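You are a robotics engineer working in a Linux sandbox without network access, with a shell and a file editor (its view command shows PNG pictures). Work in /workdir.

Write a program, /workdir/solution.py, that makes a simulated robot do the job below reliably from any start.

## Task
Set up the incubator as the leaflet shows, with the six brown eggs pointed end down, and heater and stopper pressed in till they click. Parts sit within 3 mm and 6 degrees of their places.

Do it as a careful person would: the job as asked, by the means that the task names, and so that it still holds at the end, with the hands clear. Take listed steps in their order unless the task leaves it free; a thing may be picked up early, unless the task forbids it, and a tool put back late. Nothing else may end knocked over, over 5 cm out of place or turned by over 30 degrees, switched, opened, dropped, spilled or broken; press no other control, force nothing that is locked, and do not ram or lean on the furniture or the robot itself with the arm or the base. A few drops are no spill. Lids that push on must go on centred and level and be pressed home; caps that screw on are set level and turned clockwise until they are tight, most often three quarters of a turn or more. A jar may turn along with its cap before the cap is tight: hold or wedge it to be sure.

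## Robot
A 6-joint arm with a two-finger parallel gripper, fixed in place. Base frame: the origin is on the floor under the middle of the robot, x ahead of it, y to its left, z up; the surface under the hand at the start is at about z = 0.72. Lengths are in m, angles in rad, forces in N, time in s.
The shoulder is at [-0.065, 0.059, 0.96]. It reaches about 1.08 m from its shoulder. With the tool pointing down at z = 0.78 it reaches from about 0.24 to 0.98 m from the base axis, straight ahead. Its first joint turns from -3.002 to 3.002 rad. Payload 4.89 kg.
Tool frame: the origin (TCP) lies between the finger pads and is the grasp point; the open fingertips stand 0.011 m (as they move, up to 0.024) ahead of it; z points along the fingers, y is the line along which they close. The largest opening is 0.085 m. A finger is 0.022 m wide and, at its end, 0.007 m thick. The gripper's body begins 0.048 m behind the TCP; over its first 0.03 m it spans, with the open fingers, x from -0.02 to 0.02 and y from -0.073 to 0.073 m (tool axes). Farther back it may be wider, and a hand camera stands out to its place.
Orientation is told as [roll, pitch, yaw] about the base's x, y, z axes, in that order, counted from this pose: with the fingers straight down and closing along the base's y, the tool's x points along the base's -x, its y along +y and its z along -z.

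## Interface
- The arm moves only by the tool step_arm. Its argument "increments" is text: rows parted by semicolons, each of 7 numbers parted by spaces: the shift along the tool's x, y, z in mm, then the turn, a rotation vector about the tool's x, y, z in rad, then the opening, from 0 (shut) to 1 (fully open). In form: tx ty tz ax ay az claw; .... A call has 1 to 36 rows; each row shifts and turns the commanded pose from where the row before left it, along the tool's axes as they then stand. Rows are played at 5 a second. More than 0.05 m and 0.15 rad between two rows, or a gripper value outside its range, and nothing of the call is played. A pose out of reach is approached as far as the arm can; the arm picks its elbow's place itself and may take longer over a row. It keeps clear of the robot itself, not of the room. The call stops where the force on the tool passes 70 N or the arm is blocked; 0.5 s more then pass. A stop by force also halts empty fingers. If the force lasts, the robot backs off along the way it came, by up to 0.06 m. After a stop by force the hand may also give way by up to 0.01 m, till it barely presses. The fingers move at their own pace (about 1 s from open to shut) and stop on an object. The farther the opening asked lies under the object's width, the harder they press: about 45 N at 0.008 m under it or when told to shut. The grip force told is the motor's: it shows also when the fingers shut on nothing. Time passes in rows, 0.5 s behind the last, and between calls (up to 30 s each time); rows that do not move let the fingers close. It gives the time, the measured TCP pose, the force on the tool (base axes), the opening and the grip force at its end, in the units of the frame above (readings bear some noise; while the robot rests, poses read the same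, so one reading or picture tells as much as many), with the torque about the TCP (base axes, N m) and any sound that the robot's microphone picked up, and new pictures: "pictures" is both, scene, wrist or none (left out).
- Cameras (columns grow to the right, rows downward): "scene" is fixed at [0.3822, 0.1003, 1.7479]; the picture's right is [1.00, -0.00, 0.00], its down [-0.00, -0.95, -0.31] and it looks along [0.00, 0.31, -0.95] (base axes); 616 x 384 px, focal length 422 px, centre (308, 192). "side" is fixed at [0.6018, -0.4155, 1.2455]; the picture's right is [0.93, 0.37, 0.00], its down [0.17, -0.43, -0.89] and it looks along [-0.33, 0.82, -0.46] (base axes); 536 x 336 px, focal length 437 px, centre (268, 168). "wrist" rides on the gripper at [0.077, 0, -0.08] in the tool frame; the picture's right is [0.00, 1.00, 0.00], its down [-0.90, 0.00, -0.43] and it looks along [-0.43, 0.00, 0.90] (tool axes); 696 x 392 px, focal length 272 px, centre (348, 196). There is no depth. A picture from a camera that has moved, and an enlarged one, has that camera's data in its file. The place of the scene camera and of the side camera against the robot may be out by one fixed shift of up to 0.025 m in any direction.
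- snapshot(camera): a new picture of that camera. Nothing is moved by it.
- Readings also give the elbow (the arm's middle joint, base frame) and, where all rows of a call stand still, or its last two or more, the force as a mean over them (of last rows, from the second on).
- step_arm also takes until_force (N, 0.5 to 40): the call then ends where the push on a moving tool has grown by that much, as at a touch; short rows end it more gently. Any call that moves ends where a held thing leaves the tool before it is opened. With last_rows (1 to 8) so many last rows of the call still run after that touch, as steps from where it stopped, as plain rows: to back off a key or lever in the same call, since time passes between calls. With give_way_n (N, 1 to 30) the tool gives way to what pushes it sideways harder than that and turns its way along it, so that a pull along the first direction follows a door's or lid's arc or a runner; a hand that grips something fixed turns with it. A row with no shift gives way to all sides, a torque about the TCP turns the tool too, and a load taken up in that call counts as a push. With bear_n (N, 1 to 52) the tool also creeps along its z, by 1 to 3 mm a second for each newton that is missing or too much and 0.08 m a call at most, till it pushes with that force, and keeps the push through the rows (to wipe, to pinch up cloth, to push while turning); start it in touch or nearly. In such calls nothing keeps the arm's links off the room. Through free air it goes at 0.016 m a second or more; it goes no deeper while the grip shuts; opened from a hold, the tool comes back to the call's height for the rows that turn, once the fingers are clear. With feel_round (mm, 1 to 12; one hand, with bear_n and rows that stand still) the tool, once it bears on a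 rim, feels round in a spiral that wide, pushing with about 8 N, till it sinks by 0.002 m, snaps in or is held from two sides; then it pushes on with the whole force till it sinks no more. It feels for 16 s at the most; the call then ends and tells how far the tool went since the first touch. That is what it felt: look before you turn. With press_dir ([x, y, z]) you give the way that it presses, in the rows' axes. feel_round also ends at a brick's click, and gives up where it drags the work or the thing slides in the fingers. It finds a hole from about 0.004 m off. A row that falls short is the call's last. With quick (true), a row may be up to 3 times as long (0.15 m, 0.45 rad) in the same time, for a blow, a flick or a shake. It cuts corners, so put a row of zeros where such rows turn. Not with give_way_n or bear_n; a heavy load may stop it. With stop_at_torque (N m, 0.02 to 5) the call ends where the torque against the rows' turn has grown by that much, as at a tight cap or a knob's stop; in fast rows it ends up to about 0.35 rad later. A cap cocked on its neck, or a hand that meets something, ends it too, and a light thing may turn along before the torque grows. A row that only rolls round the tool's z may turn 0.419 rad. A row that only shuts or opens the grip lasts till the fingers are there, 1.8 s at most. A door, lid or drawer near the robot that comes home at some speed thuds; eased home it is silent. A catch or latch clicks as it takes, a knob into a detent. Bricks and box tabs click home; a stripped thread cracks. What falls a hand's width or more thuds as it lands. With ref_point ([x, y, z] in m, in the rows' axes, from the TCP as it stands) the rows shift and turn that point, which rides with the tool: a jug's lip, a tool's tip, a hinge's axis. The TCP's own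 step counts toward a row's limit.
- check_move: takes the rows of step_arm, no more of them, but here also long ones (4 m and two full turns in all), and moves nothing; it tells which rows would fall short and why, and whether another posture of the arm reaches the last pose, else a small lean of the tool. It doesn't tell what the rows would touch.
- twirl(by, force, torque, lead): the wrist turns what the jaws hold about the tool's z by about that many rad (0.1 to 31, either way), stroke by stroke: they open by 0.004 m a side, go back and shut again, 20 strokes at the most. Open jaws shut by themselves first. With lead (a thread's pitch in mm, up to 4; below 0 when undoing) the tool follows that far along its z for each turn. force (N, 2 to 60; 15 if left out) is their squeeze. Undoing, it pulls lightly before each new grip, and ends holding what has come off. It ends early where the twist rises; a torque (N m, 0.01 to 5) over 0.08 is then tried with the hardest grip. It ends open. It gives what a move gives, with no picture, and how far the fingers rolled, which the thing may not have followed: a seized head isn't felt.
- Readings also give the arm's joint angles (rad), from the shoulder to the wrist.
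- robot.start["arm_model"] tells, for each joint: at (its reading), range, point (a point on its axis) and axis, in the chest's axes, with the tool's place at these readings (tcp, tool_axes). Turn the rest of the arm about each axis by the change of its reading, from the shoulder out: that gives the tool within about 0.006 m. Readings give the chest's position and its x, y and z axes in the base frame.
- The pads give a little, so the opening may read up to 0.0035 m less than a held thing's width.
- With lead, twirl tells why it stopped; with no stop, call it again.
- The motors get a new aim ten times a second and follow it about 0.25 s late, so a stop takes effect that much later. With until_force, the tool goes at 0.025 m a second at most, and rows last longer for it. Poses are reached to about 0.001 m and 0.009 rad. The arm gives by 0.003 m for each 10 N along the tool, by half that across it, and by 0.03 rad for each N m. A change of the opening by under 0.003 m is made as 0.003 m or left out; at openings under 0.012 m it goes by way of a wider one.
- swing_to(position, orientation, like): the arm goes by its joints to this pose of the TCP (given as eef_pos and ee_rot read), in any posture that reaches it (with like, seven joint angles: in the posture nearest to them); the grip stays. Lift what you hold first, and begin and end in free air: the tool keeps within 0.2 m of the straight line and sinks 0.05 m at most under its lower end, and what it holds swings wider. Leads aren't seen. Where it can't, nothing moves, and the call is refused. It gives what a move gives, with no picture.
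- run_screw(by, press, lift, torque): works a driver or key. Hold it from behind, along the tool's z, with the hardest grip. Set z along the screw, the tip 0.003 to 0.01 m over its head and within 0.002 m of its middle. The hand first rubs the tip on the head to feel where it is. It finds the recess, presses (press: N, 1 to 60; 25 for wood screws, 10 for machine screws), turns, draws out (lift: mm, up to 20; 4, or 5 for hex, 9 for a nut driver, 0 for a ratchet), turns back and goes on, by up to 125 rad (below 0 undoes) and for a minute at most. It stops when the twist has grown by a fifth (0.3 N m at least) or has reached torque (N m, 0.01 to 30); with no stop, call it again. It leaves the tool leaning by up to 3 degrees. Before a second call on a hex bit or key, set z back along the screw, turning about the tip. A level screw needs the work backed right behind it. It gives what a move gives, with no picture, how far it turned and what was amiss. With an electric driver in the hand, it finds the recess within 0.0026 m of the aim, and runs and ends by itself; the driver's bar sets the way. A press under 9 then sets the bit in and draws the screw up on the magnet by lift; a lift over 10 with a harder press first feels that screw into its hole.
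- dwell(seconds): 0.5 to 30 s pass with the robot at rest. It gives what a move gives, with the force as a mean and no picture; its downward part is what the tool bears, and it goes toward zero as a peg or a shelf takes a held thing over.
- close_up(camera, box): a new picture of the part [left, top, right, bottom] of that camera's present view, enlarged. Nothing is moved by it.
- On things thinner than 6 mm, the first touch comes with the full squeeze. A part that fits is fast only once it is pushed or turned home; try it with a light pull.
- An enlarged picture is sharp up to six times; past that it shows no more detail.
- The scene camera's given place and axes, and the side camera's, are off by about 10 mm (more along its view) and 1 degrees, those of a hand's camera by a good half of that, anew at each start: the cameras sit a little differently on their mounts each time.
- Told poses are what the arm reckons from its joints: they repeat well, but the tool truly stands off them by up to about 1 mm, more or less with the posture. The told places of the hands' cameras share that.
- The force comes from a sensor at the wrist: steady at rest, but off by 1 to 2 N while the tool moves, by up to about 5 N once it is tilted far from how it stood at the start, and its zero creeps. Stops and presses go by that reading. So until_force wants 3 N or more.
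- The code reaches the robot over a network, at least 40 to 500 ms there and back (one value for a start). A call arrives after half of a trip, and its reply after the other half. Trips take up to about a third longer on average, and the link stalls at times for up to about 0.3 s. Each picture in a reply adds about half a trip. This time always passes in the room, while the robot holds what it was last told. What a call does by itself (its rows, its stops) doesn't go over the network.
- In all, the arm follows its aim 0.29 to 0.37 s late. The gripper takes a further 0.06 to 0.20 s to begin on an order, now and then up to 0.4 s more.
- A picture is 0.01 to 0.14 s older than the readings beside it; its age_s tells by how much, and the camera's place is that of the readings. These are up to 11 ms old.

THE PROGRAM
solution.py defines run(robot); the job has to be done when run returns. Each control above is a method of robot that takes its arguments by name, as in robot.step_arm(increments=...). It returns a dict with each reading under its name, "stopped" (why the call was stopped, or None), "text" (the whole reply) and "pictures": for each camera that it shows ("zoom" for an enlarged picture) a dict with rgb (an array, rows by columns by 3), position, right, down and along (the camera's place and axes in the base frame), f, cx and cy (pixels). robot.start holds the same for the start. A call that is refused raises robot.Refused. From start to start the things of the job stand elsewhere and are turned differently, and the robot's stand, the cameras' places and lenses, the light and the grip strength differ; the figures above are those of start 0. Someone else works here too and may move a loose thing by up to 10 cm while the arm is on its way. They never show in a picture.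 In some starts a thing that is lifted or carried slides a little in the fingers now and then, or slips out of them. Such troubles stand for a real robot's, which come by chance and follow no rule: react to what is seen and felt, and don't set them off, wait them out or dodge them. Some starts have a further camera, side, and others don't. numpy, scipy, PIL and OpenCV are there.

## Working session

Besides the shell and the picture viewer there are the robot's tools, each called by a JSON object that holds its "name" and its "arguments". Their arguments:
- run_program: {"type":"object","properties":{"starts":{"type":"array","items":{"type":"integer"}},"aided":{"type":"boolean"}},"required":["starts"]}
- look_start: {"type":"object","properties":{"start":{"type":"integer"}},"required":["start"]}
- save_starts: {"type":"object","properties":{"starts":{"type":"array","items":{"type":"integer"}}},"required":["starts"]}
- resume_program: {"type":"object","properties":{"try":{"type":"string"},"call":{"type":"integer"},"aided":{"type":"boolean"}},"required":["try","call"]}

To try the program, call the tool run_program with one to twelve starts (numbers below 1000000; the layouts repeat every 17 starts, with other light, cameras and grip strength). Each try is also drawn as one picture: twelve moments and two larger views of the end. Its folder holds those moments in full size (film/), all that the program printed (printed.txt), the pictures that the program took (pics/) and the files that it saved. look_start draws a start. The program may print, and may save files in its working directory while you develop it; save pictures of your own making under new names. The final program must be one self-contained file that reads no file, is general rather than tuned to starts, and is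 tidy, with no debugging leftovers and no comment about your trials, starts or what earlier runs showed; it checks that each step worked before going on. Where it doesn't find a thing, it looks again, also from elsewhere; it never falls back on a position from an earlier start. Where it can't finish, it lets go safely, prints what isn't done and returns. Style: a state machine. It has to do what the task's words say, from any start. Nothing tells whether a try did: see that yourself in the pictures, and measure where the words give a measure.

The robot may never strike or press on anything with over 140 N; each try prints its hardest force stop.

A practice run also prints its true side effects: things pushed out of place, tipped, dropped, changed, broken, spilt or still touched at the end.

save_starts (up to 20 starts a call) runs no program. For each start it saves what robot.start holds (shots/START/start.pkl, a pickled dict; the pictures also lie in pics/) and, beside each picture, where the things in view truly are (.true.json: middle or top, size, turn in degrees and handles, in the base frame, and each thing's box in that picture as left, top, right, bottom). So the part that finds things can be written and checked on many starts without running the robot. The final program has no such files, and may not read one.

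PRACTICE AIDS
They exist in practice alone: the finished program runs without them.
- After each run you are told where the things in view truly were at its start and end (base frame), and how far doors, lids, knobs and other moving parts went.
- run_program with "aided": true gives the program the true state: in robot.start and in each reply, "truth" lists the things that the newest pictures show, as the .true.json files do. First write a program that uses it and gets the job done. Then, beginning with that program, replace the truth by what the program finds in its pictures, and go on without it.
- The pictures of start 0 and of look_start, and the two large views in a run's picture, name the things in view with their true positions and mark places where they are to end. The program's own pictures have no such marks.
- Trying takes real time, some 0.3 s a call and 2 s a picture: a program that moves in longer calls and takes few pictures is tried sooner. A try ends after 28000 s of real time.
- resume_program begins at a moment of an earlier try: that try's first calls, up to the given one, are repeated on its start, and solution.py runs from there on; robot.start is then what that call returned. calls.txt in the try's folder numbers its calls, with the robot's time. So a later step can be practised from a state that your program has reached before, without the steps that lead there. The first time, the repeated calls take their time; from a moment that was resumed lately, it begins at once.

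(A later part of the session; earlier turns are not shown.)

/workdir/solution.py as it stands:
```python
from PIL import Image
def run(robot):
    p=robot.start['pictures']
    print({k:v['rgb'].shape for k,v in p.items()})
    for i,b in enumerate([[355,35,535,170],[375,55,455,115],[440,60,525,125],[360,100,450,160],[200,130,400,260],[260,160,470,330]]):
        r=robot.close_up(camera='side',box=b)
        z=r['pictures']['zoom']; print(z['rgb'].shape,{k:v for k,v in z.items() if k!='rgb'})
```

{"name": "run_program", "arguments": {"starts": [0]}}

```text
start 0: the program ran to its end; ended at 2 s after 6 calls; force stops 0; side effects: none; picture: runs/002_start0/film.png
truly, at the start (base frame, m): incubator base middle [0.38, 0.448, 0.744], turned -45.0 degrees; blue water pot middle [0.257, 0.331, 0.73], turned 159.0 degrees; blue water pot middle [0.469, 0.581, 0.73], turned -123.0 degrees; stem thermometer middle [0.159, 0.398, 0.737], turned 11.0 degrees; brown egg middle [0.34, 0.208, 0.747], turned 118.0 degrees; brown egg middle [0.449, 0.302, 0.755], turned -45.0 degrees; clear dome middle [0.283, 0.665, 0.77], turned -45.0 degrees; brown egg middle [0.496, 0.255, 0.755], turned -45.0 degrees; brown egg middle [0.519, 0.09, 0.747], turned 28.0 degrees; white egg carrier middle [0.604, 0.358, 0.74], turned -46.0 degrees; brown egg middle [0.542, 0.209, 0.755], turned -45.0 degrees; black drive shaft middle [0.25, 0.48, 0.761], turned -45.0 degrees; brown egg middle [0.449, 0.209, 0.755], turned -45.0 degrees; yellow heater middle [0.1, 0.493, 0.739], turned -11.0 degrees; blue filler stopper middle [0.318, 0.266, 0.73], turned -126.0 degrees; incubator parts board middle [0.17, 0.52, 0.743], turned -45.0 degrees
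truly, at the end (base frame, m): incubator base middle [0.38, 0.448, 0.744], turned -45.0 degrees; blue water pot middle [0.257, 0.331, 0.73], turned 159.0 degrees; blue water pot middle [0.469, 0.581, 0.73], turned -123.0 degrees; stem thermometer middle [0.159, 0.398, 0.737], turned 11.0 degrees; brown egg middle [0.34, 0.208, 0.747], turned 118.0 degrees; brown egg middle [0.449, 0.302, 0.755], turned -45.0 degrees; clear dome middle [0.283, 0.665, 0.77], turned -45.0 degrees; brown egg middle [0.496, 0.255, 0.755], turned -45.0 degrees; brown egg middle [0.519, 0.09, 0.747], turned 28.0 degrees; white egg carrier middle [0.604, 0.358, 0.74], turned -46.0 degrees; brown egg middle [0.542, 0.209, 0.755], turned -45.0 degrees; black drive shaft middle [0.25, 0.48, 0.761], turned -45.0 degrees; brown egg middle [0.449, 0.209, 0.755], turned -45.0 degrees; yellow heater middle [0.1, 0.493, 0.739], turned -11.0 degrees; blue filler stopper middle [0.318, 0.266, 0.73], turned -126.0 degrees; incubator parts board middle [0.17, 0.52, 0.743], turned -45.0 degrees
{'scene': (384, 616, 3), 'wrist': (392, 696, 3), 'side': (336, 536, 3)}
(336, 536, 3) {'position': array([ 0.6018, -0.4155,  1.2455]), 'right': array([0.9273, 0.3742, 0.    ]), 'down': array([ 0.1734, -0.4297, -0.8862]), 'along': array([-0.3316,  0.8218, -0.4633]), 'f': 1086.7, 'cx': -131.0, 'cy': 331.0, 'age_s': 0.027}
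(336, 536, 3) {'position': array([ 0.6018, -0.4155,  1.2455]), 'right': array([0.9273, 0.3742, 0.    ]), 'down': array([ 0.1734, -0.4297, -0.8862]), 'along': array([-0.3316,  0.8218, -0.4633]), 'f': 2445.0, 'cx': -555.2, 'cy': 632.8, 'age_s': 0.031}
(336, 536, 3) {'position': array([ 0.6018, -0.4155,  1.2455]), 'right': array([0.9273, 0.3742, 0.    ]), 'down': array([ 0.1734, -0.4297, -0.8862]), 'along': array([-0.3316,  0.8218, -0.4633]), 'f': 2257.0, 'cx': -840.8, 'cy': 558.3, 'age_s': 0.025}
(336, 536, 3) {'position': array([ 0.6018, -0.4155,  1.2455]), 'right': array([0.9273, 0.3742, 0.    ]), 'down': array([ 0.1734, -0.4297, -0.8862]), 'along': array([-0.3316,  0.8218, -0.4633]), 'f': 2445.0, 'cx': -499.2, 'cy': 380.8, 'age_s': 0.028}
(336, 536, 3) {'position': array([ 0.6018, -0.4155,  1.2455]), 'right': array([0.9273, 0.3742, 0.    ]), 'down': array([ 0.1734, -0.4297, -0.8862]), 'along': array([-0.3316,  0.8218, -0.4633]), 'f': 1128.5, 'cx': 185.3, 'cy': 98.2, 'age_s': 0.042}
(336, 536, 3) {'position': array([ 0.6018, -0.4155,  1.2455]), 'right': array([0.9273, 0.3742, 0.    ]), 'down': array([ 0.1734, -0.4297, -0.8862]), 'along': array([-0.3316,  0.8218, -0.4633]), 'f': 863.0, 'cx': 76.3, 'cy': 15.8, 'age_s': 0.045}
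```

```bash
cd /workdir; ls -R runs/002_start0; python3 -c "
from PIL import Image
import glob
fs=sorted(glob.glob('runs/002_start0/pics/*zoom*.png'))
W=Image.new('RGB',(804*2,504*3))
for i,f in enumerate(fs): W.paste(Image.open(f).resize((804,504),Image.LANCZOS),(804*(i%2),504*(i//2)))
W.save('m.png')"
```

```text
runs/002_start0:
calls.txt
film
film.png
pics
printed.txt
solution.py

runs/002_start0/film:
00_0s.png
01_0s.png
02_0s.png
03_0s.png
04_0s.png
05_0s.png
06_2s.png
07_2s.png
08_2s.png
09_2s.png
10_2s.png
11_2s.png

runs/002_start0/pics:
000_scene.json
000_scene.png
000_side.json
000_side.png
000_wrist.json
000_wrist.png
001_zoom.json
001_zoom.png
002_zoom.json
002_zoom.png
003_zoom.json
003_zoom.png
004_zoom.json
004_zoom.png
005_zoom.json
005_zoom.png
006_zoom.json
006_zoom.png
```

View /workdir/m.png

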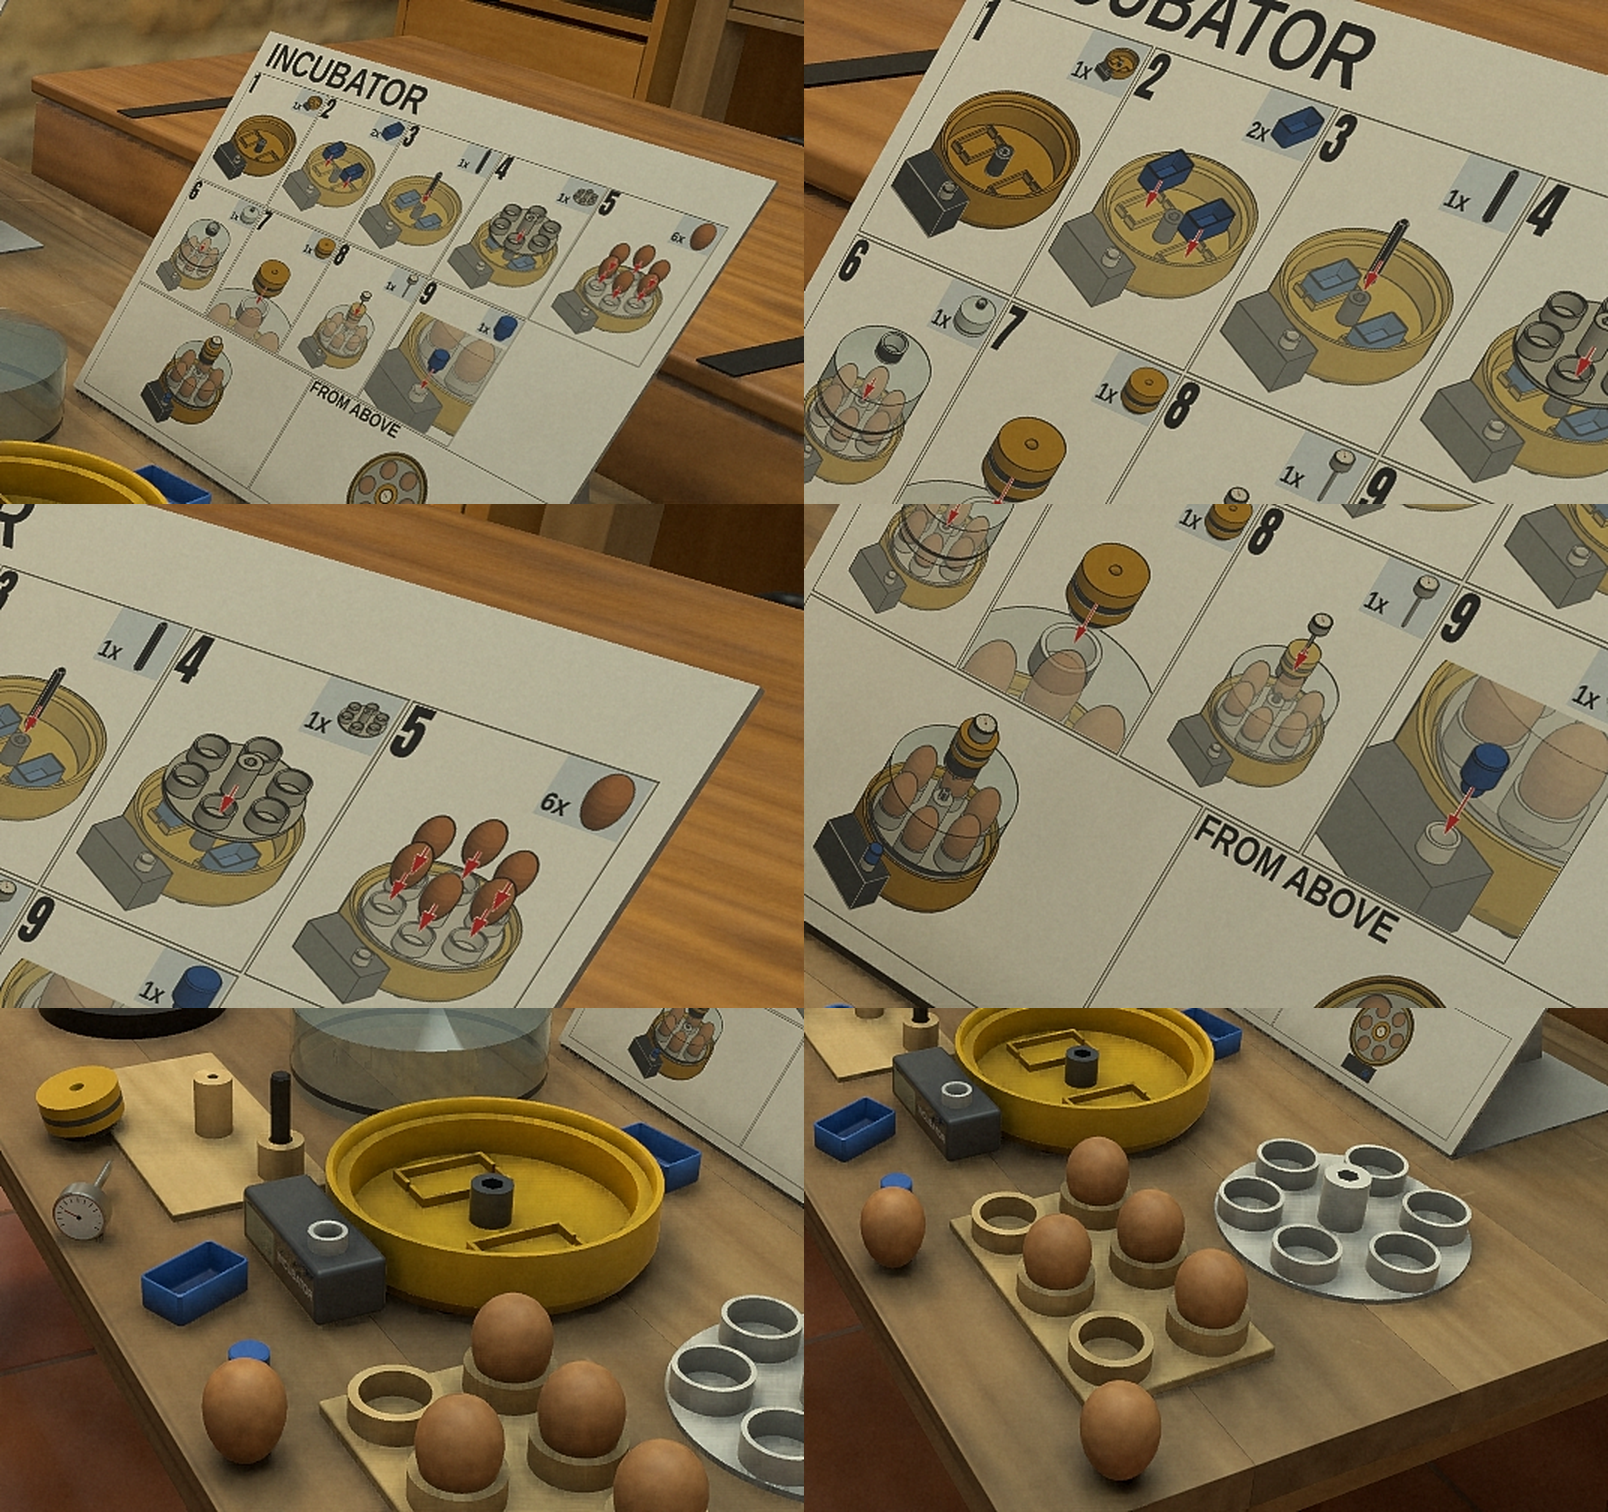

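{"name": "save_starts", "arguments": {"starts": [17,18,34,35,1007,5001]}}

```text
shots/17: start.pkl, pics/000_scene.true.json, pics/000_wrist.true.json, pics/000_side.true.json
shots/18: start.pkl, pics/000_scene.true.json, pics/000_wrist.true.json, pics/000_side.true.json
shots/34: start.pkl, pics/000_scene.true.json, pics/000_wrist.true.json, pics/000_side.true.json
shots/35: start.pkl, pics/000_scene.true.json, pics/000_wrist.true.json, pics/000_side.true.json
shots/1007: start.pkl, pics/000_scene.true.json, pics/000_wrist.true.json, pics/000_side.true.json
shots/5001: start.pkl, pics/000_scene.true.json, pics/000_wrist.true.json, pics/000_side.true.json
```

```bash
cd /workdir; cat > t.py <<'E'
import pickle,numpy as np,json,glob
from scipy.spatial.transform import Rotation as Ro
np.set_printoptions(precision=4,suppress=True,linewidth=200)
R0=np.diag([-1.,1,-1])
for s in list(range(17))+[17,18,34,35,1007,5001]:
    d=pickle.load(open(f'shots/{s}/start.pkl','rb'))
    R=Ro.from_euler('xyz',d['ee_rot']).as_matrix()@R0
    w=d['pictures']['wrist']; sc=d['pictures']['scene']
    am=d['arm_model']
    print(s,np.array(d['eef_pos']),d['ee_rot'],R.T@(w['position']-d['eef_pos']),R.T@w['along'],w['f'],w['rgb'].shape[:2],'|',sc['position'],sc['f'],list(d['pictures'])[2:],d['chest position'],np.array(am['point'][0]),np.array(d['joint angles']))
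for s in [0,17,34,1,18,35]:
    t=json.load(open(f'shots/{s}/pics/000_scene.true.json'))['things']
    print(s,[(x['name'][-6:],x['centre'],x['yaw']) for x in t if x['name'][-6:] in('r base','heater','topper')])
E
python3 t.py
```

```text
0 [0.1919 0.5922 0.9673] [0.002, 0.0, 0.0] [ 0.0781 -0.0005 -0.0802] [-0.4298 -0.0012  0.9029] 272.4 (392, 696) | [0.3822 0.1003 1.7479] 421.6 ['side'] [-0.0, 0.0001, 0.96] [0.06 0.   0.  ] [1.127 0.314 0.    1.663 1.977 1.569 1.129]
1 [0.4899 0.3246 1.0078] [0.002, 0.0, 0.0] [ 0.0768 -0.0015 -0.0801] [-0.4281 -0.0009  0.9038] 272.4 (392, 696) | [0.5639 0.1504 1.7366] 381.1 ['side'] [-0.0001, 0.0002, 0.96] [0.06 0.   0.  ] [0.394 0.124 0.    1.791 1.915 1.569 0.394]
2 [0.0812 0.5041 0.9817] [-0.002, 0.002, 0.002] [ 0.0772 -0.0006 -0.0794] [-0.4319  0.0014  0.9019] 272.4 (392, 696) | [0.4274 0.1191 1.7087] 390.9 ['side'] [-0.0002, 0.0001, 0.96] [0.06 0.   0.  ] [1.26  0.068 0.    1.923 1.99  1.571 1.257]
3 [0.2778 0.5292 1.0753] [-0.002, -0.002, 0.0] [ 0.078   0.0014 -0.0802] [-0.4293 -0.0008  0.9032] 272.4 (392, 696) | [0.5391 0.1206 1.6782] 377.7 ['side'] [0.0001, -0.0, 0.9601] [0.06 0.   0.  ] [0.944 0.164 0.    1.566 1.73  1.573 0.946]
4 [0.5308 0.1772 1.0379] [0.0, 0.0, 0.002] [ 0.0757 -0.0012 -0.0803] [-0.4299  0.0012  0.9029] 272.4 (392, 696) | [0.1802 0.5135 1.6802] 375.4 ['side'] [0.0, -0.0001, 0.9601] [0.06 0.   0.  ] [0.091 0.017 0.    1.824 1.841 1.571 0.089]
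5 [0.0997 0.5417 1.0236] [0.0, 0.0, 0.0] [ 0.0764 -0.0013 -0.0803] [-0.4307 -0.0001  0.9025] 272.4 (392, 696) | [0.4321 0.3451 1.7597] 450.0 ['side'] [-0.0001, 0.0001, 0.96] [0.06 0.   0.  ] [1.248 0.122 0.    1.749 1.873 1.571 1.248]
6 [0.2406 0.5953 1.0712] [0.0, 0.0, -0.002] [ 0.0778  0.0015 -0.0803] [-0.43   -0.0016  0.9028] 272.4 (392, 696) | [0.313  0.5227 1.7338] 397.1 ['side'] [-0.0, 0.0, 0.9599] [0.06 0.   0.  ] [1.059 0.284 0.    1.426 1.71  1.571 1.059]
7 [0.0687 0.6381 1.0247] [0.0, 0.0, 0.0] [ 0.0787  0.0006 -0.0805] [-0.4318  0.0001  0.902 ] 272.4 (392, 696) | [0.4232 0.1816 1.7651] 435.0 ['side'] [0.0002, 0.0001, 0.96] [0.06 0.   0.  ] [1.346 0.344 0.    1.468 1.812 1.571 1.346]
8 [0.5385 0.1547 1.0611] [0.003, 0.002, 0.0] [ 0.0756 -0.0008 -0.0803] [-0.4321  0.0002  0.9018] 272.4 (392, 696) | [0.1935 0.4021 1.728 ] 356.4 ['side'] [0.0, 0.0, 0.96] [0.06 0.   0.  ] [0.042 0.003 0.    1.778 1.78  1.567 0.04 ]
9 [0.3414 0.327  1.0314] [0.0, 0.0, 0.0] [ 0.0783 -0.0001 -0.0802] [-0.4288 -0.0017  0.9034] 272.4 (392, 696) | [0.3705 0.3604 1.7328] 474.6 ['side'] [0.0001, 0.0001, 0.9601] [0.06 0.   0.  ] [ 0.545 -0.159  0.     2.004  1.845  1.571  0.545]
10 [0.401  0.4749 0.9693] [-0.002, 0.002, 0.0] [ 0.0768  0.0016 -0.0802] [-0.4305  0.0005  0.9026] 272.4 (392, 696) | [0.5642 0.3034 2.1138] 462.6 ['side'] [0.0, -0.0, 0.96] [0.06 0.   0.  ] [0.717 0.265 0.    1.723 1.986 1.571 0.717]
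11 [0.2341 0.4946 1.0462] [0.0, 0.0, 0.0] [ 0.0754  0.0001 -0.0802] [-0.4302 -0.0011  0.9028] 272.4 (392, 696) | [0.4964 0.0499 1.7432] 406.9 ['side'] [-0.0001, -0.0002, 0.9599] [0.06 0.   0.  ] [0.974 0.063 0.    1.754 1.819 1.571 0.974]
12 [0.5517 0.1888 0.9719] [-0.002, -0.002, 0.0] [ 0.0754  0.0004 -0.0802] [-0.4293  0.0006  0.9032] 272.4 (392, 696) | [0.0024 0.421  1.7258] 343.6 ['side'] [0.0, -0.0001, 0.96] [0.06 0.   0.  ] [0.11  0.129 0.    1.883 2.014 1.573 0.112]
13 [0.2579 0.532  1.0734] [0.001, 0.0, 0.0] [ 0.0755  0.0009 -0.0803] [-0.4308  0.0021  0.9025] 272.4 (392, 696) | [0.485  0.1787 1.7411] 412.6 ['side'] [0.0001, 0.0, 0.9602] [0.06 0.   0.  ] [0.976 0.152 0.    1.585 1.738 1.571 0.976]
14 [0.3778 0.2592 0.9725] [0.0, 0.001, 0.0] [ 0.0786 -0.0008 -0.079 ] [-0.4292  0.0003  0.9033] 272.4 (392, 696) | [0.3372 0.225  1.7687] 419.8 ['side'] [0.0001, 0.0, 0.96] [0.06 0.   0.  ] [ 0.351 -0.161  0.     2.166  2.004  1.569  0.351]
15 [0.5487 0.1134 1.0058] [0.0, 0.0, 0.0] [ 0.0784 -0.0003 -0.0802] [-0.4302 -0.0005  0.9027] 272.4 (392, 696) | [0.2578 0.4486 1.7253] 495.0 ['side'] [0.0, 0.0, 0.96] [0.06 0.   0.  ] [-0.042  0.038  0.     1.89   1.929  1.571 -0.044]
16 [0.3155 0.3732 1.0543] [0.0, 0.0, 0.0] [ 0.0753  0.0004 -0.0803] [-0.4296 -0.0009  0.903 ] 272.4 (392, 696) | [0.241  0.3771 1.7717] 366.0 ['side'] [0.0001, 0.0, 0.96] [0.06 0.   0.  ] [ 0.67  -0.119  0.     1.909  1.791  1.571  0.67 ]
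17 [0.138  0.6016 1.0482] [0.0, 0.0, 0.0] [ 0.0757  0.0011 -0.0804] [-0.4295 -0.0011  0.903 ] 272.4 (392, 696) | [0.2949 0.2267 1.7766] 527.5 ['side'] [-0.0, 0.0002, 0.9603] [0.06 0.   0.  ] [1.218 0.257 0.    1.52  1.777 1.571 1.218]
18 [0.3394 0.5002 1.0588] [0.0, 0.0, 0.0] [ 0.0758  0.0007 -0.0806] [-0.4309  0.0005  0.9024] 272.4 (392, 696) | [0.6821 0.4827 1.7406] 368.2 ['side'] [-0.0001, 0.0, 0.96] [0.06 0.   0.  ] [0.826 0.173 0.    1.599 1.77  1.571 0.826]
34 [0.4114 0.3502 0.9728] [0.0, 0.0, 0.002] [ 0.0767  0.0011 -0.0803] [-0.4295 -0.0005  0.9031] 272.4 (392, 696) | [0.5838 0.3793 2.1039] 527.5 ['side'] [0.0002, -0.0, 0.96] [0.06 0.   0.  ] [0.51  0.058 0.    1.96  2.018 1.571 0.508]
35 [0.4528 0.2966 1.0518] [0.0, 0.002, 0.001] [ 0.0758  0.0009 -0.0802] [-0.4327  0.0019  0.9014] 272.4 (392, 696) | [0.4893 0.6142 1.7263] 386.9 ['side'] [0.0001, -0.0001, 0.9602] [0.06 0.   0.  ] [ 0.37  -0.017  0.     1.822  1.805  1.569  0.37 ]
1007 [ 0.5305 -0.0489  1.0132] [-0.002, 0.0, 0.002] [ 0.0784 -0.0001 -0.0803] [-0.4313 -0.0009  0.9022] 272.4 (392, 696) | [0.426  0.0394 1.6862] 413.0 ['side'] [-0.0001, -0.0002, 0.9599] [0.06 0.   0.  ] [-0.391 -0.038  0.     1.946  1.908  1.571 -0.393]
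5001 [0.4392 0.3922 0.9867] [0.0, 0.0, 0.0] [ 0.0788  0.0001 -0.0802] [-0.4301  0.0004  0.9028] 272.4 (392, 696) | [0.624  0.5072 1.7023] 354.9 ['side'] [0.0, -0.0001, 0.9601] [0.06 0.   0.  ] [0.553 0.159 0.    1.808 1.967 1.571 0.553]
0 [('r base', [0.38, 0.448, 0.744], -45.0), ('heater', [0.1, 0.493, 0.739], -11.0), ('topper', [0.318, 0.266, 0.73], -126.0)]
17 [('r base', [0.38, 0.448, 0.744], -45.0), ('heater', [0.1, 0.493, 0.739], -11.0), ('topper', [0.318, 0.266, 0.73], -126.0)]
34 [('r base', [0.38, 0.448, 0.744], -45.0), ('heater', [0.1, 0.493, 0.739], -11.0), ('topper', [0.318, 0.266, 0.73], -126.0)]
1 [('r base', [0.556, 0.412, 0.744], -45.0), ('heater', [0.234, 0.48, 0.736], 115.0), ('topper', [0.338, 0.362, 0.73], 60.0)]
18 [('r base', [0.556, 0.412, 0.744], -45.0), ('heater', [0.234, 0.48, 0.736], 115.0), ('topper', [0.338, 0.362, 0.73], 60.0)]
35 [('r base', [0.556, 0.412, 0.744], -45.0), ('heater', [0.234, 0.48, 0.736], 115.0), ('topper', [0.338, 0.362, 0.73], 60.0)]
```

```bash
cd /workdir; mkdir -p dev; cat > dev/xlib.py <<'E'
import numpy as np, time, pickle
from scipy.spatial.transform import Rotation as Ro
np.set_printoptions(precision=4,suppress=True,linewidth=200)
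R0=np.diag([-1.,1,-1])
def Rz(a): return Ro.from_rotvec([0,0,a]).as_matrix()
def Ry(a): return Ro.from_rotvec([0,a,0]).as_matrix()
def Rx(a): return Ro.from_rotvec([a,0,0]).as_matrix()
D=np.pi/180
def tool(yaw,pitch=0,roll=0): return Rz(yaw*D)@Ry(pitch*D)@Rx(roll*D)@R0
class Arm:
    def __init__(s,robot):
        s.r=robot; s.take(robot.start); s.claw=min(1,s.w/0.085)
    def take(s,d):
        s.d=d
        if 'eef_pos' in d:
            s.p=np.array(d['eef_pos']); s.R=Ro.from_euler('xyz',d['ee_rot']).as_matrix()@R0; s.w=d['gripper_width']; s.f=np.array(d['force'])
        return d
    def rows(s,p,R,step=0.045,turn=0.14,claw=None):
        if claw is not None: s.claw=claw
        rv=Ro.from_matrix(s.R.T@R).as_rotvec()
        n=int(max(1,np.ceil(np.linalg.norm(p-s.p)/step),np.ceil(np.linalg.norm(rv)/turn)))
        out=[];Rc=s.R.copy();dR=Ro.from_rotvec(rv/n).as_matrix()
        for i in range(n):
            out.append(list(Rc.T@(p-s.p)/n*1000)+list(rv/n)+[s.claw]); Rc=Rc@dR
        return out
    def play(s,rows,**k):
        return s.take(s.r.step_arm(increments='; '.join(' '.join('%.5f'%v for v in r) for r in rows),**k))
    def go(s,p,R=None,step=0.045,turn=0.14,claw=None,fix=0,**k):
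        p=np.array(p,float); R=s.R if R is None else R
        rows=s.rows(p,R,step,turn,claw)
        while rows:
            d=s.play(rows[:36],**k); rows=rows[36:]
            if d['stopped']: print('stopped',d['stopped']); return d
        for i in range(fix): d=s.play(s.rows(p,R))
        return d
    def grip(s,w):
        s.claw=min(1,w/0.085); return s.play([[0]*6+[s.claw]]*2)
    def err(s,p,R): return (s.p-p)*1000, Ro.from_matrix(s.R@R.T).as_rotvec()
CAM=np.array([0.077,0,-0.08])
def view(target,dist,yaw,pitch,ang=10):
    """tool pose that puts target at dist from the camera, ang degrees from tool z toward the fingers"""
    R=tool(yaw,pitch); d=R@np.array([-np.sin(ang*D),0,np.cos(ang*D)])
    return np.array(target)-d*dist-R@CAM,R
def proj(c,P):
    q=np.array(P)-c['position']; return np.array([c['cx']+c['f']*(q@c['right'])/(q@c['along']),c['cy']+c['f']*(q@c['down'])/(q@c['along'])])
def wcam(a):
    return dict(position=a.p+a.R@CAM,right=a.R@[0,1,0],down=a.R@[-.903,0,-.43],along=a.R@[-.43,0,.903],f=272.4,cx=348,cy=196)
def zoom(a,P,rad):
    c=wcam(a); u=proj(c,P); h=272.4*rad/((np.array(P)-c['position'])@c['along']); w=h*696/392
    b=[int(max(0,u[0]-w)),int(max(0,u[1]-h)),int(min(696,u[0]+w)),int(min(392,u[1]+h))]
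    return a.r.close_up(camera='wrist',box=b)
E
cat > dev/x1.py <<'E'
def run(robot):
    a=Arm(robot); t0=time.time()
    print(robot.start['truth'][:2])
    B=[0.38,0.448,0.744]
    for yaw,pitch in [(45,0),(135,0),(-45,0),(0,-20),(90,20)]:
        p,R=view(B,0.30,yaw,pitch)
        d=a.go(p,R); print('go',a.err(p,R),d['time'],time.time()-t0)
        d=a.go(p,R); print('fix',a.err(p,R),d['joint angles'],d['force'])
        d=robot.snapshot(camera='wrist'); c=d['pictures']['wrist']; print(a.R.T@(c['position']-a.p),a.R.T@c['along'],a.R.T@c['right'],time.time()-t0)
        d=zoom(a,B,0.125); print(time.time()-t0)
    print(d['text'],list(d))
    print(a.d['text'],list(a.d))
    for P,rad,dist,yaw,pitch in [(B,0.05,0.24,45,0),([0.604,0.358,0.74],0.09,0.25,45,0),([0.604,0.358,0.76],0.03,0.2,45,0),([0.283,0.665,0.78],0.11,0.3,45,0),([0.25,0.48,0.78],0.03,0.22,45,0),([0.1,0.493,0.74],0.04,0.22,45,0),([0.159,0.398,0.737],0.05,0.22,45,0),([0.257,0.331,0.73],0.04,0.22,45,0),([0.318,0.266,0.73],0.03,0.22,45,0),([0.34,0.208,0.747],0.04,0.22,45,0)]:
        p,R=view(P,dist,yaw,pitch,ang=2); a.go(p,R,fix=1); zoom(a,P,rad)
    print(time.time()-t0)
E
cat dev/xlib.py dev/x1.py > solution.py
```

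```text
(no output)
```

{"name": "run_program", "arguments": {"starts": [0], "aided": true}}

```text
start 0: the program ran to its end; ended at 55 s after 50 calls; force stops 0; side effects: none; picture: runs/004_start0/film.png
truly, at the start (base frame, m): incubator base middle [0.38, 0.448, 0.744], turned -45.0 degrees; blue water pot middle [0.257, 0.331, 0.73], turned 159.0 degrees; blue water pot middle [0.469, 0.581, 0.73], turned -123.0 degrees; stem thermometer middle [0.159, 0.398, 0.737], turned 11.0 degrees; brown egg middle [0.34, 0.208, 0.747], turned 118.0 degrees; brown egg middle [0.449, 0.302, 0.755], turned -45.0 degrees; clear dome middle [0.283, 0.665, 0.77], turned -45.0 degrees; brown egg middle [0.496, 0.255, 0.755], turned -45.0 degrees; brown egg middle [0.519, 0.09, 0.747], turned 28.0 degrees; white egg carrier middle [0.604, 0.358, 0.74], turned -46.0 degrees; brown egg middle [0.542, 0.209, 0.755], turned -45.0 degrees; black drive shaft middle [0.25, 0.48, 0.761], turned -45.0 degrees; brown egg middle [0.449, 0.209, 0.755], turned -45.0 degrees; yellow heater middle [0.1, 0.493, 0.739], turned -11.0 degrees; blue filler stopper middle [0.318, 0.266, 0.73], turned -126.0 degrees; incubator parts board middle [0.17, 0.52, 0.743], turned -45.0 degrees
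truly, at the end (base frame, m): incubator base middle [0.38, 0.448, 0.744], turned -45.0 degrees; blue water pot middle [0.257, 0.331, 0.73], turned 159.0 degrees; blue water pot middle [0.469, 0.581, 0.73], turned -123.0 degrees; stem thermometer middle [0.159, 0.398, 0.737], turned 11.0 degrees; brown egg middle [0.34, 0.208, 0.747], turned 118.0 degrees; brown egg middle [0.449, 0.302, 0.755], turned -45.0 degrees; clear dome middle [0.283, 0.665, 0.77], turned -45.0 degrees; brown egg middle [0.496, 0.255, 0.755], turned -45.0 degrees; brown egg middle [0.519, 0.09, 0.747], turned 28.0 degrees; white egg carrier middle [0.604, 0.358, 0.74], turned -46.0 degrees; brown egg middle [0.542, 0.209, 0.755], turned -45.0 degrees; black drive shaft middle [0.25, 0.48, 0.761], turned -45.0 degrees; brown egg middle [0.449, 0.209, 0.755], turned -45.0 degrees; yellow heater middle [0.1, 0.493, 0.739], turned -11.0 degrees; blue filler stopper middle [0.318, 0.266, 0.73], turned -126.0 degrees; wooden egg stand middle [0.472, 0.232, 0.732], turned -45.0 degrees
1.098973274230957
fix (array([-0.4109,  0.8891, -0.1423]), array([-0.0028,  0.    , -0.0024])) [0.71, 0.255, 0.0, 1.765, 2.018, 1.573, -0.072] [-0.5, -0.3, 0.0]
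[ 0.0779  0.0005 -0.08  ] [-0.4295 -0.0001  0.903 ] [0.0008 1.0001 0.0005] 2.282820701599121
2.8237075805664062
go (array([-0.0891,  0.2891, -0.1423]), array([ 0.0021, -0.0049,  0.0018])) 6.9 4.535363435745239
fix (array([ 0.1109,  0.2891, -0.2423]), array([ 0.0021,  0.0049, -0.0002])) [0.749, 0.208, 0.0, 1.824, 2.03, 1.566, -1.607] [0.2, 0.0, 0.1]
[ 0.0762  0.0013 -0.0806] [-0.4296  0.0006  0.903 ] [ 0.0015  1.     -0.    ] 5.814802408218384
6.315094232559204
go (array([ 0.1891, -1.0891, -0.2423]), array([-0.0035, -0.0007,  0.0004])) 13.9 9.21566128730774
fix (array([ 0.0891, -0.1891, -0.2423]), array([-0.0042, -0.0014,  0.0034])) [0.66, 0.19, 0.0, 1.845, 2.035, 1.574, 1.442] [-0.7, -0.1, 0.4]
[ 0.0776 -0.0012 -0.0801] [-0.4296 -0.0003  0.903 ] [-0.0001  1.      0.0003] 10.417255878448486
10.897659301757812
go (array([0.1821, 0.9   , 0.6322]), array([ 0.    ,  0.0011, -0.005 ])) 17.7 12.150415182113647
fix (array([ 0.1821,  0.    , -0.2678]), array([-0.    ,  0.0021,  0.002 ])) [0.895, 0.108, 0.0, 2.065, 2.396, 1.84, 0.862] [1.4, 0.3, 0.8]
[ 0.078  -0.0006 -0.0806] [-0.4301 -0.0006  0.9028] [0.0003 1.     0.0008] 13.276439666748047
13.752174854278564
go (array([-0.7   ,  0.0108,  0.3686]), array([ 0.0021, -0.0038,  0.0016])) 22.8 15.706750392913818
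fix (array([ 0.6   , -0.1892,  0.2686]), array([ 0.0021, -0.0038, -0.0024])) [0.908, 0.557, 0.0, 1.347, 1.627, 1.784, -0.632] [-1.6, -0.2, 0.8]
[ 0.0772  0.0012 -0.0799] [-0.4298  0.0001  0.903 ] [0.0013 1.     0.0006] 16.852564334869385
17.36292862892151
1.66 times; it has an f, cx and cy of its own ['stopped', 'text', '1.66 times; it has an f, cx and cy of its own', 'truth', 'pictures']
time: 23.8
eef_pos: [0.3806, 0.5449, 0.9382]
ee_rot: [-0.004, 0.347, 1.567]
force: [-1.6, -0.2, 0.8]
wrist_torque: [0.06, -0.23, 0.06]
gripper_width: 0.0853
finger_force: 0.0
joint angles: [0.908, 0.557, 0.0, 1.347, 1.627, 1.784, -0.632]
elbow: [0.1932, 0.1811, 1.321]
joints allow a turn about the tool's z of: [3.665, -2.443]
chest position: [-0.0, 0.0001, 0.96]
chest axes: [[1.0, 0.0, 0.0], [0.0, 1.0, 0.0], [0.0, 0.0, 1.0]] ['stopped', 'text', 'time', 'eef_pos', 'ee_rot', 'force', 'wrist_torque', 'gripper_width', 'finger_force', 'joint angles', 'elbow', "joints allow a turn about the tool's z of", 'chest position', 'chest axes', 'truth', 'pictures']
39.47627353668213
```

```bash
cd /workdir; cat > dev/mont.py <<'E'
import sys,glob
from PIL import Image,ImageDraw
def mont(fs,out='/workdir/m.png',cols=2,scale=1.0):
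    ims=[Image.open(f).convert('RGB') for f in fs]
    w=int(max(i.width for i in ims)*scale);h=int(max(i.height for i in ims)*scale)
    W=Image.new('RGB',(w*cols,h*((len(ims)+cols-1)//cols)))
    for k,(i,f) in enumerate(zip(ims,fs)):
        i=i.resize((int(i.width*scale),int(i.height*scale)),Image.LANCZOS); ImageDraw.Draw(i).text((3,3),f.split('/')[-1][:24],fill=(255,255,0))
        W.paste(i,(w*(k%cols),h*(k//cols)))
    W.save(out)
if __name__=='__main__':
    mont(sys.argv[3:],cols=int(sys.argv[1]),scale=float(sys.argv[2]))
E
ls runs/004_start0/pics | grep png | tr '\n' ' '; head -5 runs/004_start0/printed.txt | cut -c1-900; python3 dev/mont.py 3 0.9 $(ls runs/004_start0/pics/*.png | tail -n 15)
```

```text
000_scene.png 000_side.png 000_wrist.png 003_wrist.png 004_zoom.png 008_wrist.png 009_zoom.png 013_wrist.png 014_zoom.png 017_wrist.png 019_zoom.png 022_wrist.png 024_zoom.png 027_zoom.png 031_zoom.png 034_zoom.png 038_zoom.png 041_zoom.png 045_zoom.png 048_zoom.png 052_zoom.png 055_zoom.png 059_zoom.png [{'name': 'incubator base', 'centre': [0.38, 0.448, 0.744], 'size': [0.2, 0.24, 0.048], 'yaw': -45.0, 'tilt': 0, 'foot_top_z': [0.72, 0.768]}, {'name': 'blue water pot', 'centre': [0.257, 0.331, 0.73], 'size': [0.034, 0.056, 0.021], 'yaw': 159.0, 'tilt': 0, 'foot_top_z': [0.72, 0.741]}]
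go (array([ 0.4891, -0.9109, -0.1423]), array([ 0.0007,  0.0035, -0.0004])) 2.1 1.098973274230957
fix (array([-0.4109,  0.8891, -0.1423]), array([-0.0028,  0.    , -0.0024])) [0.71, 0.255, 0.0, 1.765, 2.018, 1.573, -0.072] [-0.5, -0.3, 0.0]
[ 0.0779  0.0005 -0.08  ] [-0.4295 -0.0001  0.903 ] [0.0008 1.0001 0.0005] 2.282820701599121
2.8237075805664062
```

View /workdir/m.png

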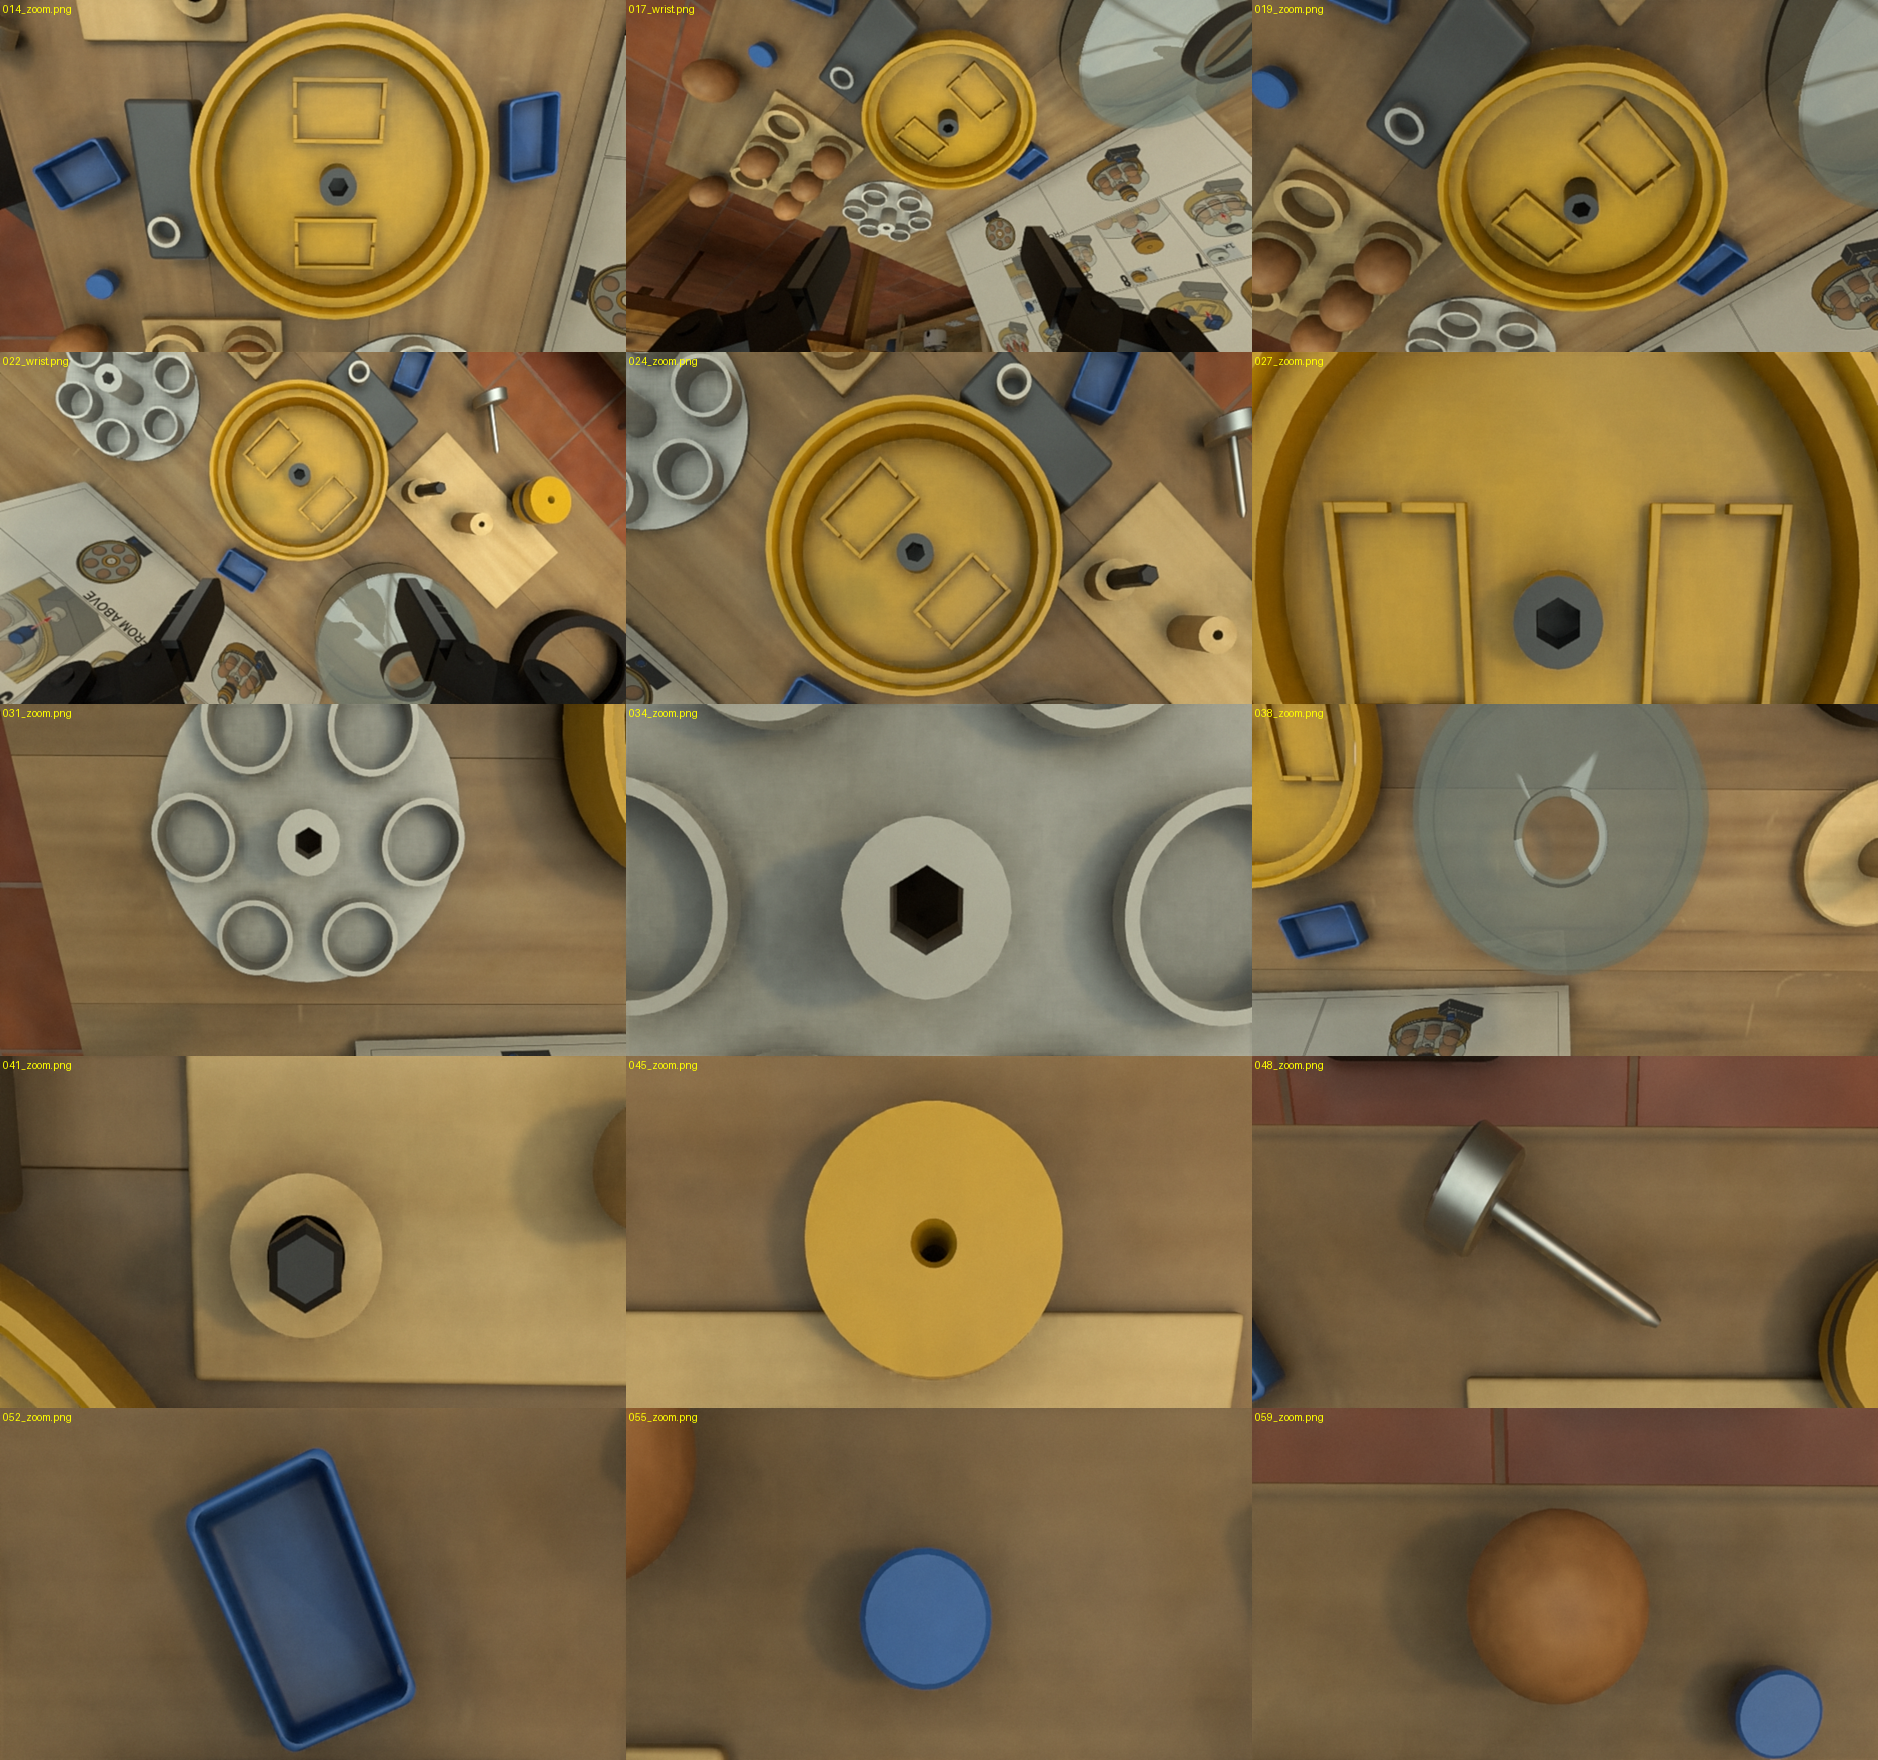

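```bash
cd /workdir; cat > dev/x2.py <<'E'
def run(robot):
    a=Arm(robot)
    a.go([0.25,0.35,1.0],tool(45))
    for P,rad,dist,yaw,pitch in [([0.1,0.493,0.74],0.035,0.24,45,-62),([0.159,0.398,0.737],0.035,0.24,15,-60),([0.25,0.48,0.76],0.05,0.33,55,-55),([0.283,0.665,0.77],0.09,0.45,65,-50),([0.257,0.331,0.73],0.03,0.22,45,-58),([0.33,0.38,0.74],0.04,0.3,45,-50),([0.394,0.462,0.75],0.08,0.4,50,-45),([0.318,0.266,0.73],0.02,0.22,50,-60),([0.34,0.208,0.747],0.035,0.2,70,-60),([0.519,0.09,0.747],0.035,0.24,95,-62),([0.604,0.358,0.74],0.06,0.45,100,-45)]:
        p,R=view(P,dist,yaw,pitch,ang=18); d=a.go(p,R,fix=1); print(p,a.err(p,R)); zoom(a,P,rad)
E
cat dev/xlib.py dev/x2.py > solution.py
```

```text
(no output)
```

{"name": "run_program", "arguments": {"starts": [0], "aided": true}}

```text
start 0: the program ran to its end; ended at 28 s after 34 calls; force stops 0; side effects: none; picture: runs/005_start0/film.png
truly, at the start (base frame, m): incubator base middle [0.38, 0.448, 0.744], turned -45.0 degrees; blue water pot middle [0.257, 0.331, 0.73], turned 159.0 degrees; blue water pot middle [0.469, 0.581, 0.73], turned -123.0 degrees; stem thermometer middle [0.159, 0.398, 0.737], turned 11.0 degrees; brown egg middle [0.34, 0.208, 0.747], turned 118.0 degrees; brown egg middle [0.449, 0.302, 0.755], turned -45.0 degrees; clear dome middle [0.283, 0.665, 0.77], turned -45.0 degrees; brown egg middle [0.496, 0.255, 0.755], turned -45.0 degrees; brown egg middle [0.519, 0.09, 0.747], turned 28.0 degrees; white egg carrier middle [0.604, 0.358, 0.74], turned -46.0 degrees; brown egg middle [0.542, 0.209, 0.755], turned -45.0 degrees; black drive shaft middle [0.25, 0.48, 0.761], turned -45.0 degrees; brown egg middle [0.449, 0.209, 0.755], turned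 -45.0 degrees; yellow heater middle [0.1, 0.493, 0.739], turned -11.0 degrees; blue filler stopper middle [0.318, 0.266, 0.73], turned -126.0 degrees; incubator parts board middle [0.17, 0.52, 0.743], turned -45.0 degrees
truly, at the end (base frame, m): incubator base middle [0.38, 0.448, 0.744], turned -45.0 degrees; blue water pot middle [0.257, 0.331, 0.73], turned 159.0 degrees; blue water pot middle [0.469, 0.581, 0.73], turned -123.0 degrees; stem thermometer middle [0.159, 0.398, 0.737], turned 11.0 degrees; brown egg middle [0.34, 0.208, 0.747], turned 118.0 degrees; brown egg middle [0.449, 0.302, 0.755], turned -45.0 degrees; clear dome middle [0.283, 0.665, 0.77], turned -45.0 degrees; brown egg middle [0.496, 0.255, 0.755], turned -45.0 degrees; brown egg middle [0.519, 0.09, 0.747], turned 28.0 degrees; white egg carrier middle [0.604, 0.358, 0.74], turned -46.0 degrees; brown egg middle [0.542, 0.209, 0.755], turned -45.0 degrees; black drive shaft middle [0.25, 0.48, 0.761], turned -45.0 degrees; brown egg middle [0.449, 0.209, 0.755], turned -45.0 degrees; yellow heater middle [0.1, 0.493, 0.739], turned -11.0 degrees; blue filler stopper middle [0.318, 0.266, 0.73], turned -126.0 degrees; incubator parts board middle [0.17, 0.52, 0.743], turned -45.0 degrees
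[0.0084 0.4014 0.8121] (array([203.1189, -43.0811, 158.2952]), array([-0.6452,  0.6405,  0.0021]))
[0.0364 0.3651 0.8136] (array([175.1469,  -6.8369, 156.8172]), array([-0.4448,  0.7638,  0.4917]))
[0.1319 0.3114 0.8737] (array([79.5896, 46.9495, 96.7287]), array([-0.6056,  0.504 , -0.1631]))
[0.1535 0.3873 0.9461] (array([ 58.0133, -28.9579,  24.2646]), array([-0.5777,  0.4008, -0.3322]))
[0.1829 0.2569 0.8061] (array([ 28.6171, 101.4171, 164.271 ]), array([-0.5957,  0.5912,  0.0022]))
[0.2116 0.2616 0.8599] (array([ -0.1466,  96.6534, 110.4556]), array([-0.4969,  0.4926,  0.0024]))
[0.2363 0.274  0.9295] (array([-24.7684,  84.2772,  40.9251]), array([-0.4536,  0.4117, -0.082 ]))
[0.249  0.1837 0.8024] (array([-37.4579, 174.5812, 167.9755]), array([-0.6469,  0.5884, -0.0794]))
[0.31   0.1255 0.8153] (array([-98.4544, 232.8496, 155.1337]), array([-0.7446,  0.4704, -0.4058]))
[ 0.5303 -0.0391  0.8191] (array([-318.7927,  397.3757,  151.2952]), array([-0.8814,  0.3172, -0.8081]))
[0.6543 0.0725 0.9422] (array([-442.8471,  285.8324,   28.2256]), array([-0.6073,  0.1883, -0.9263]))
```

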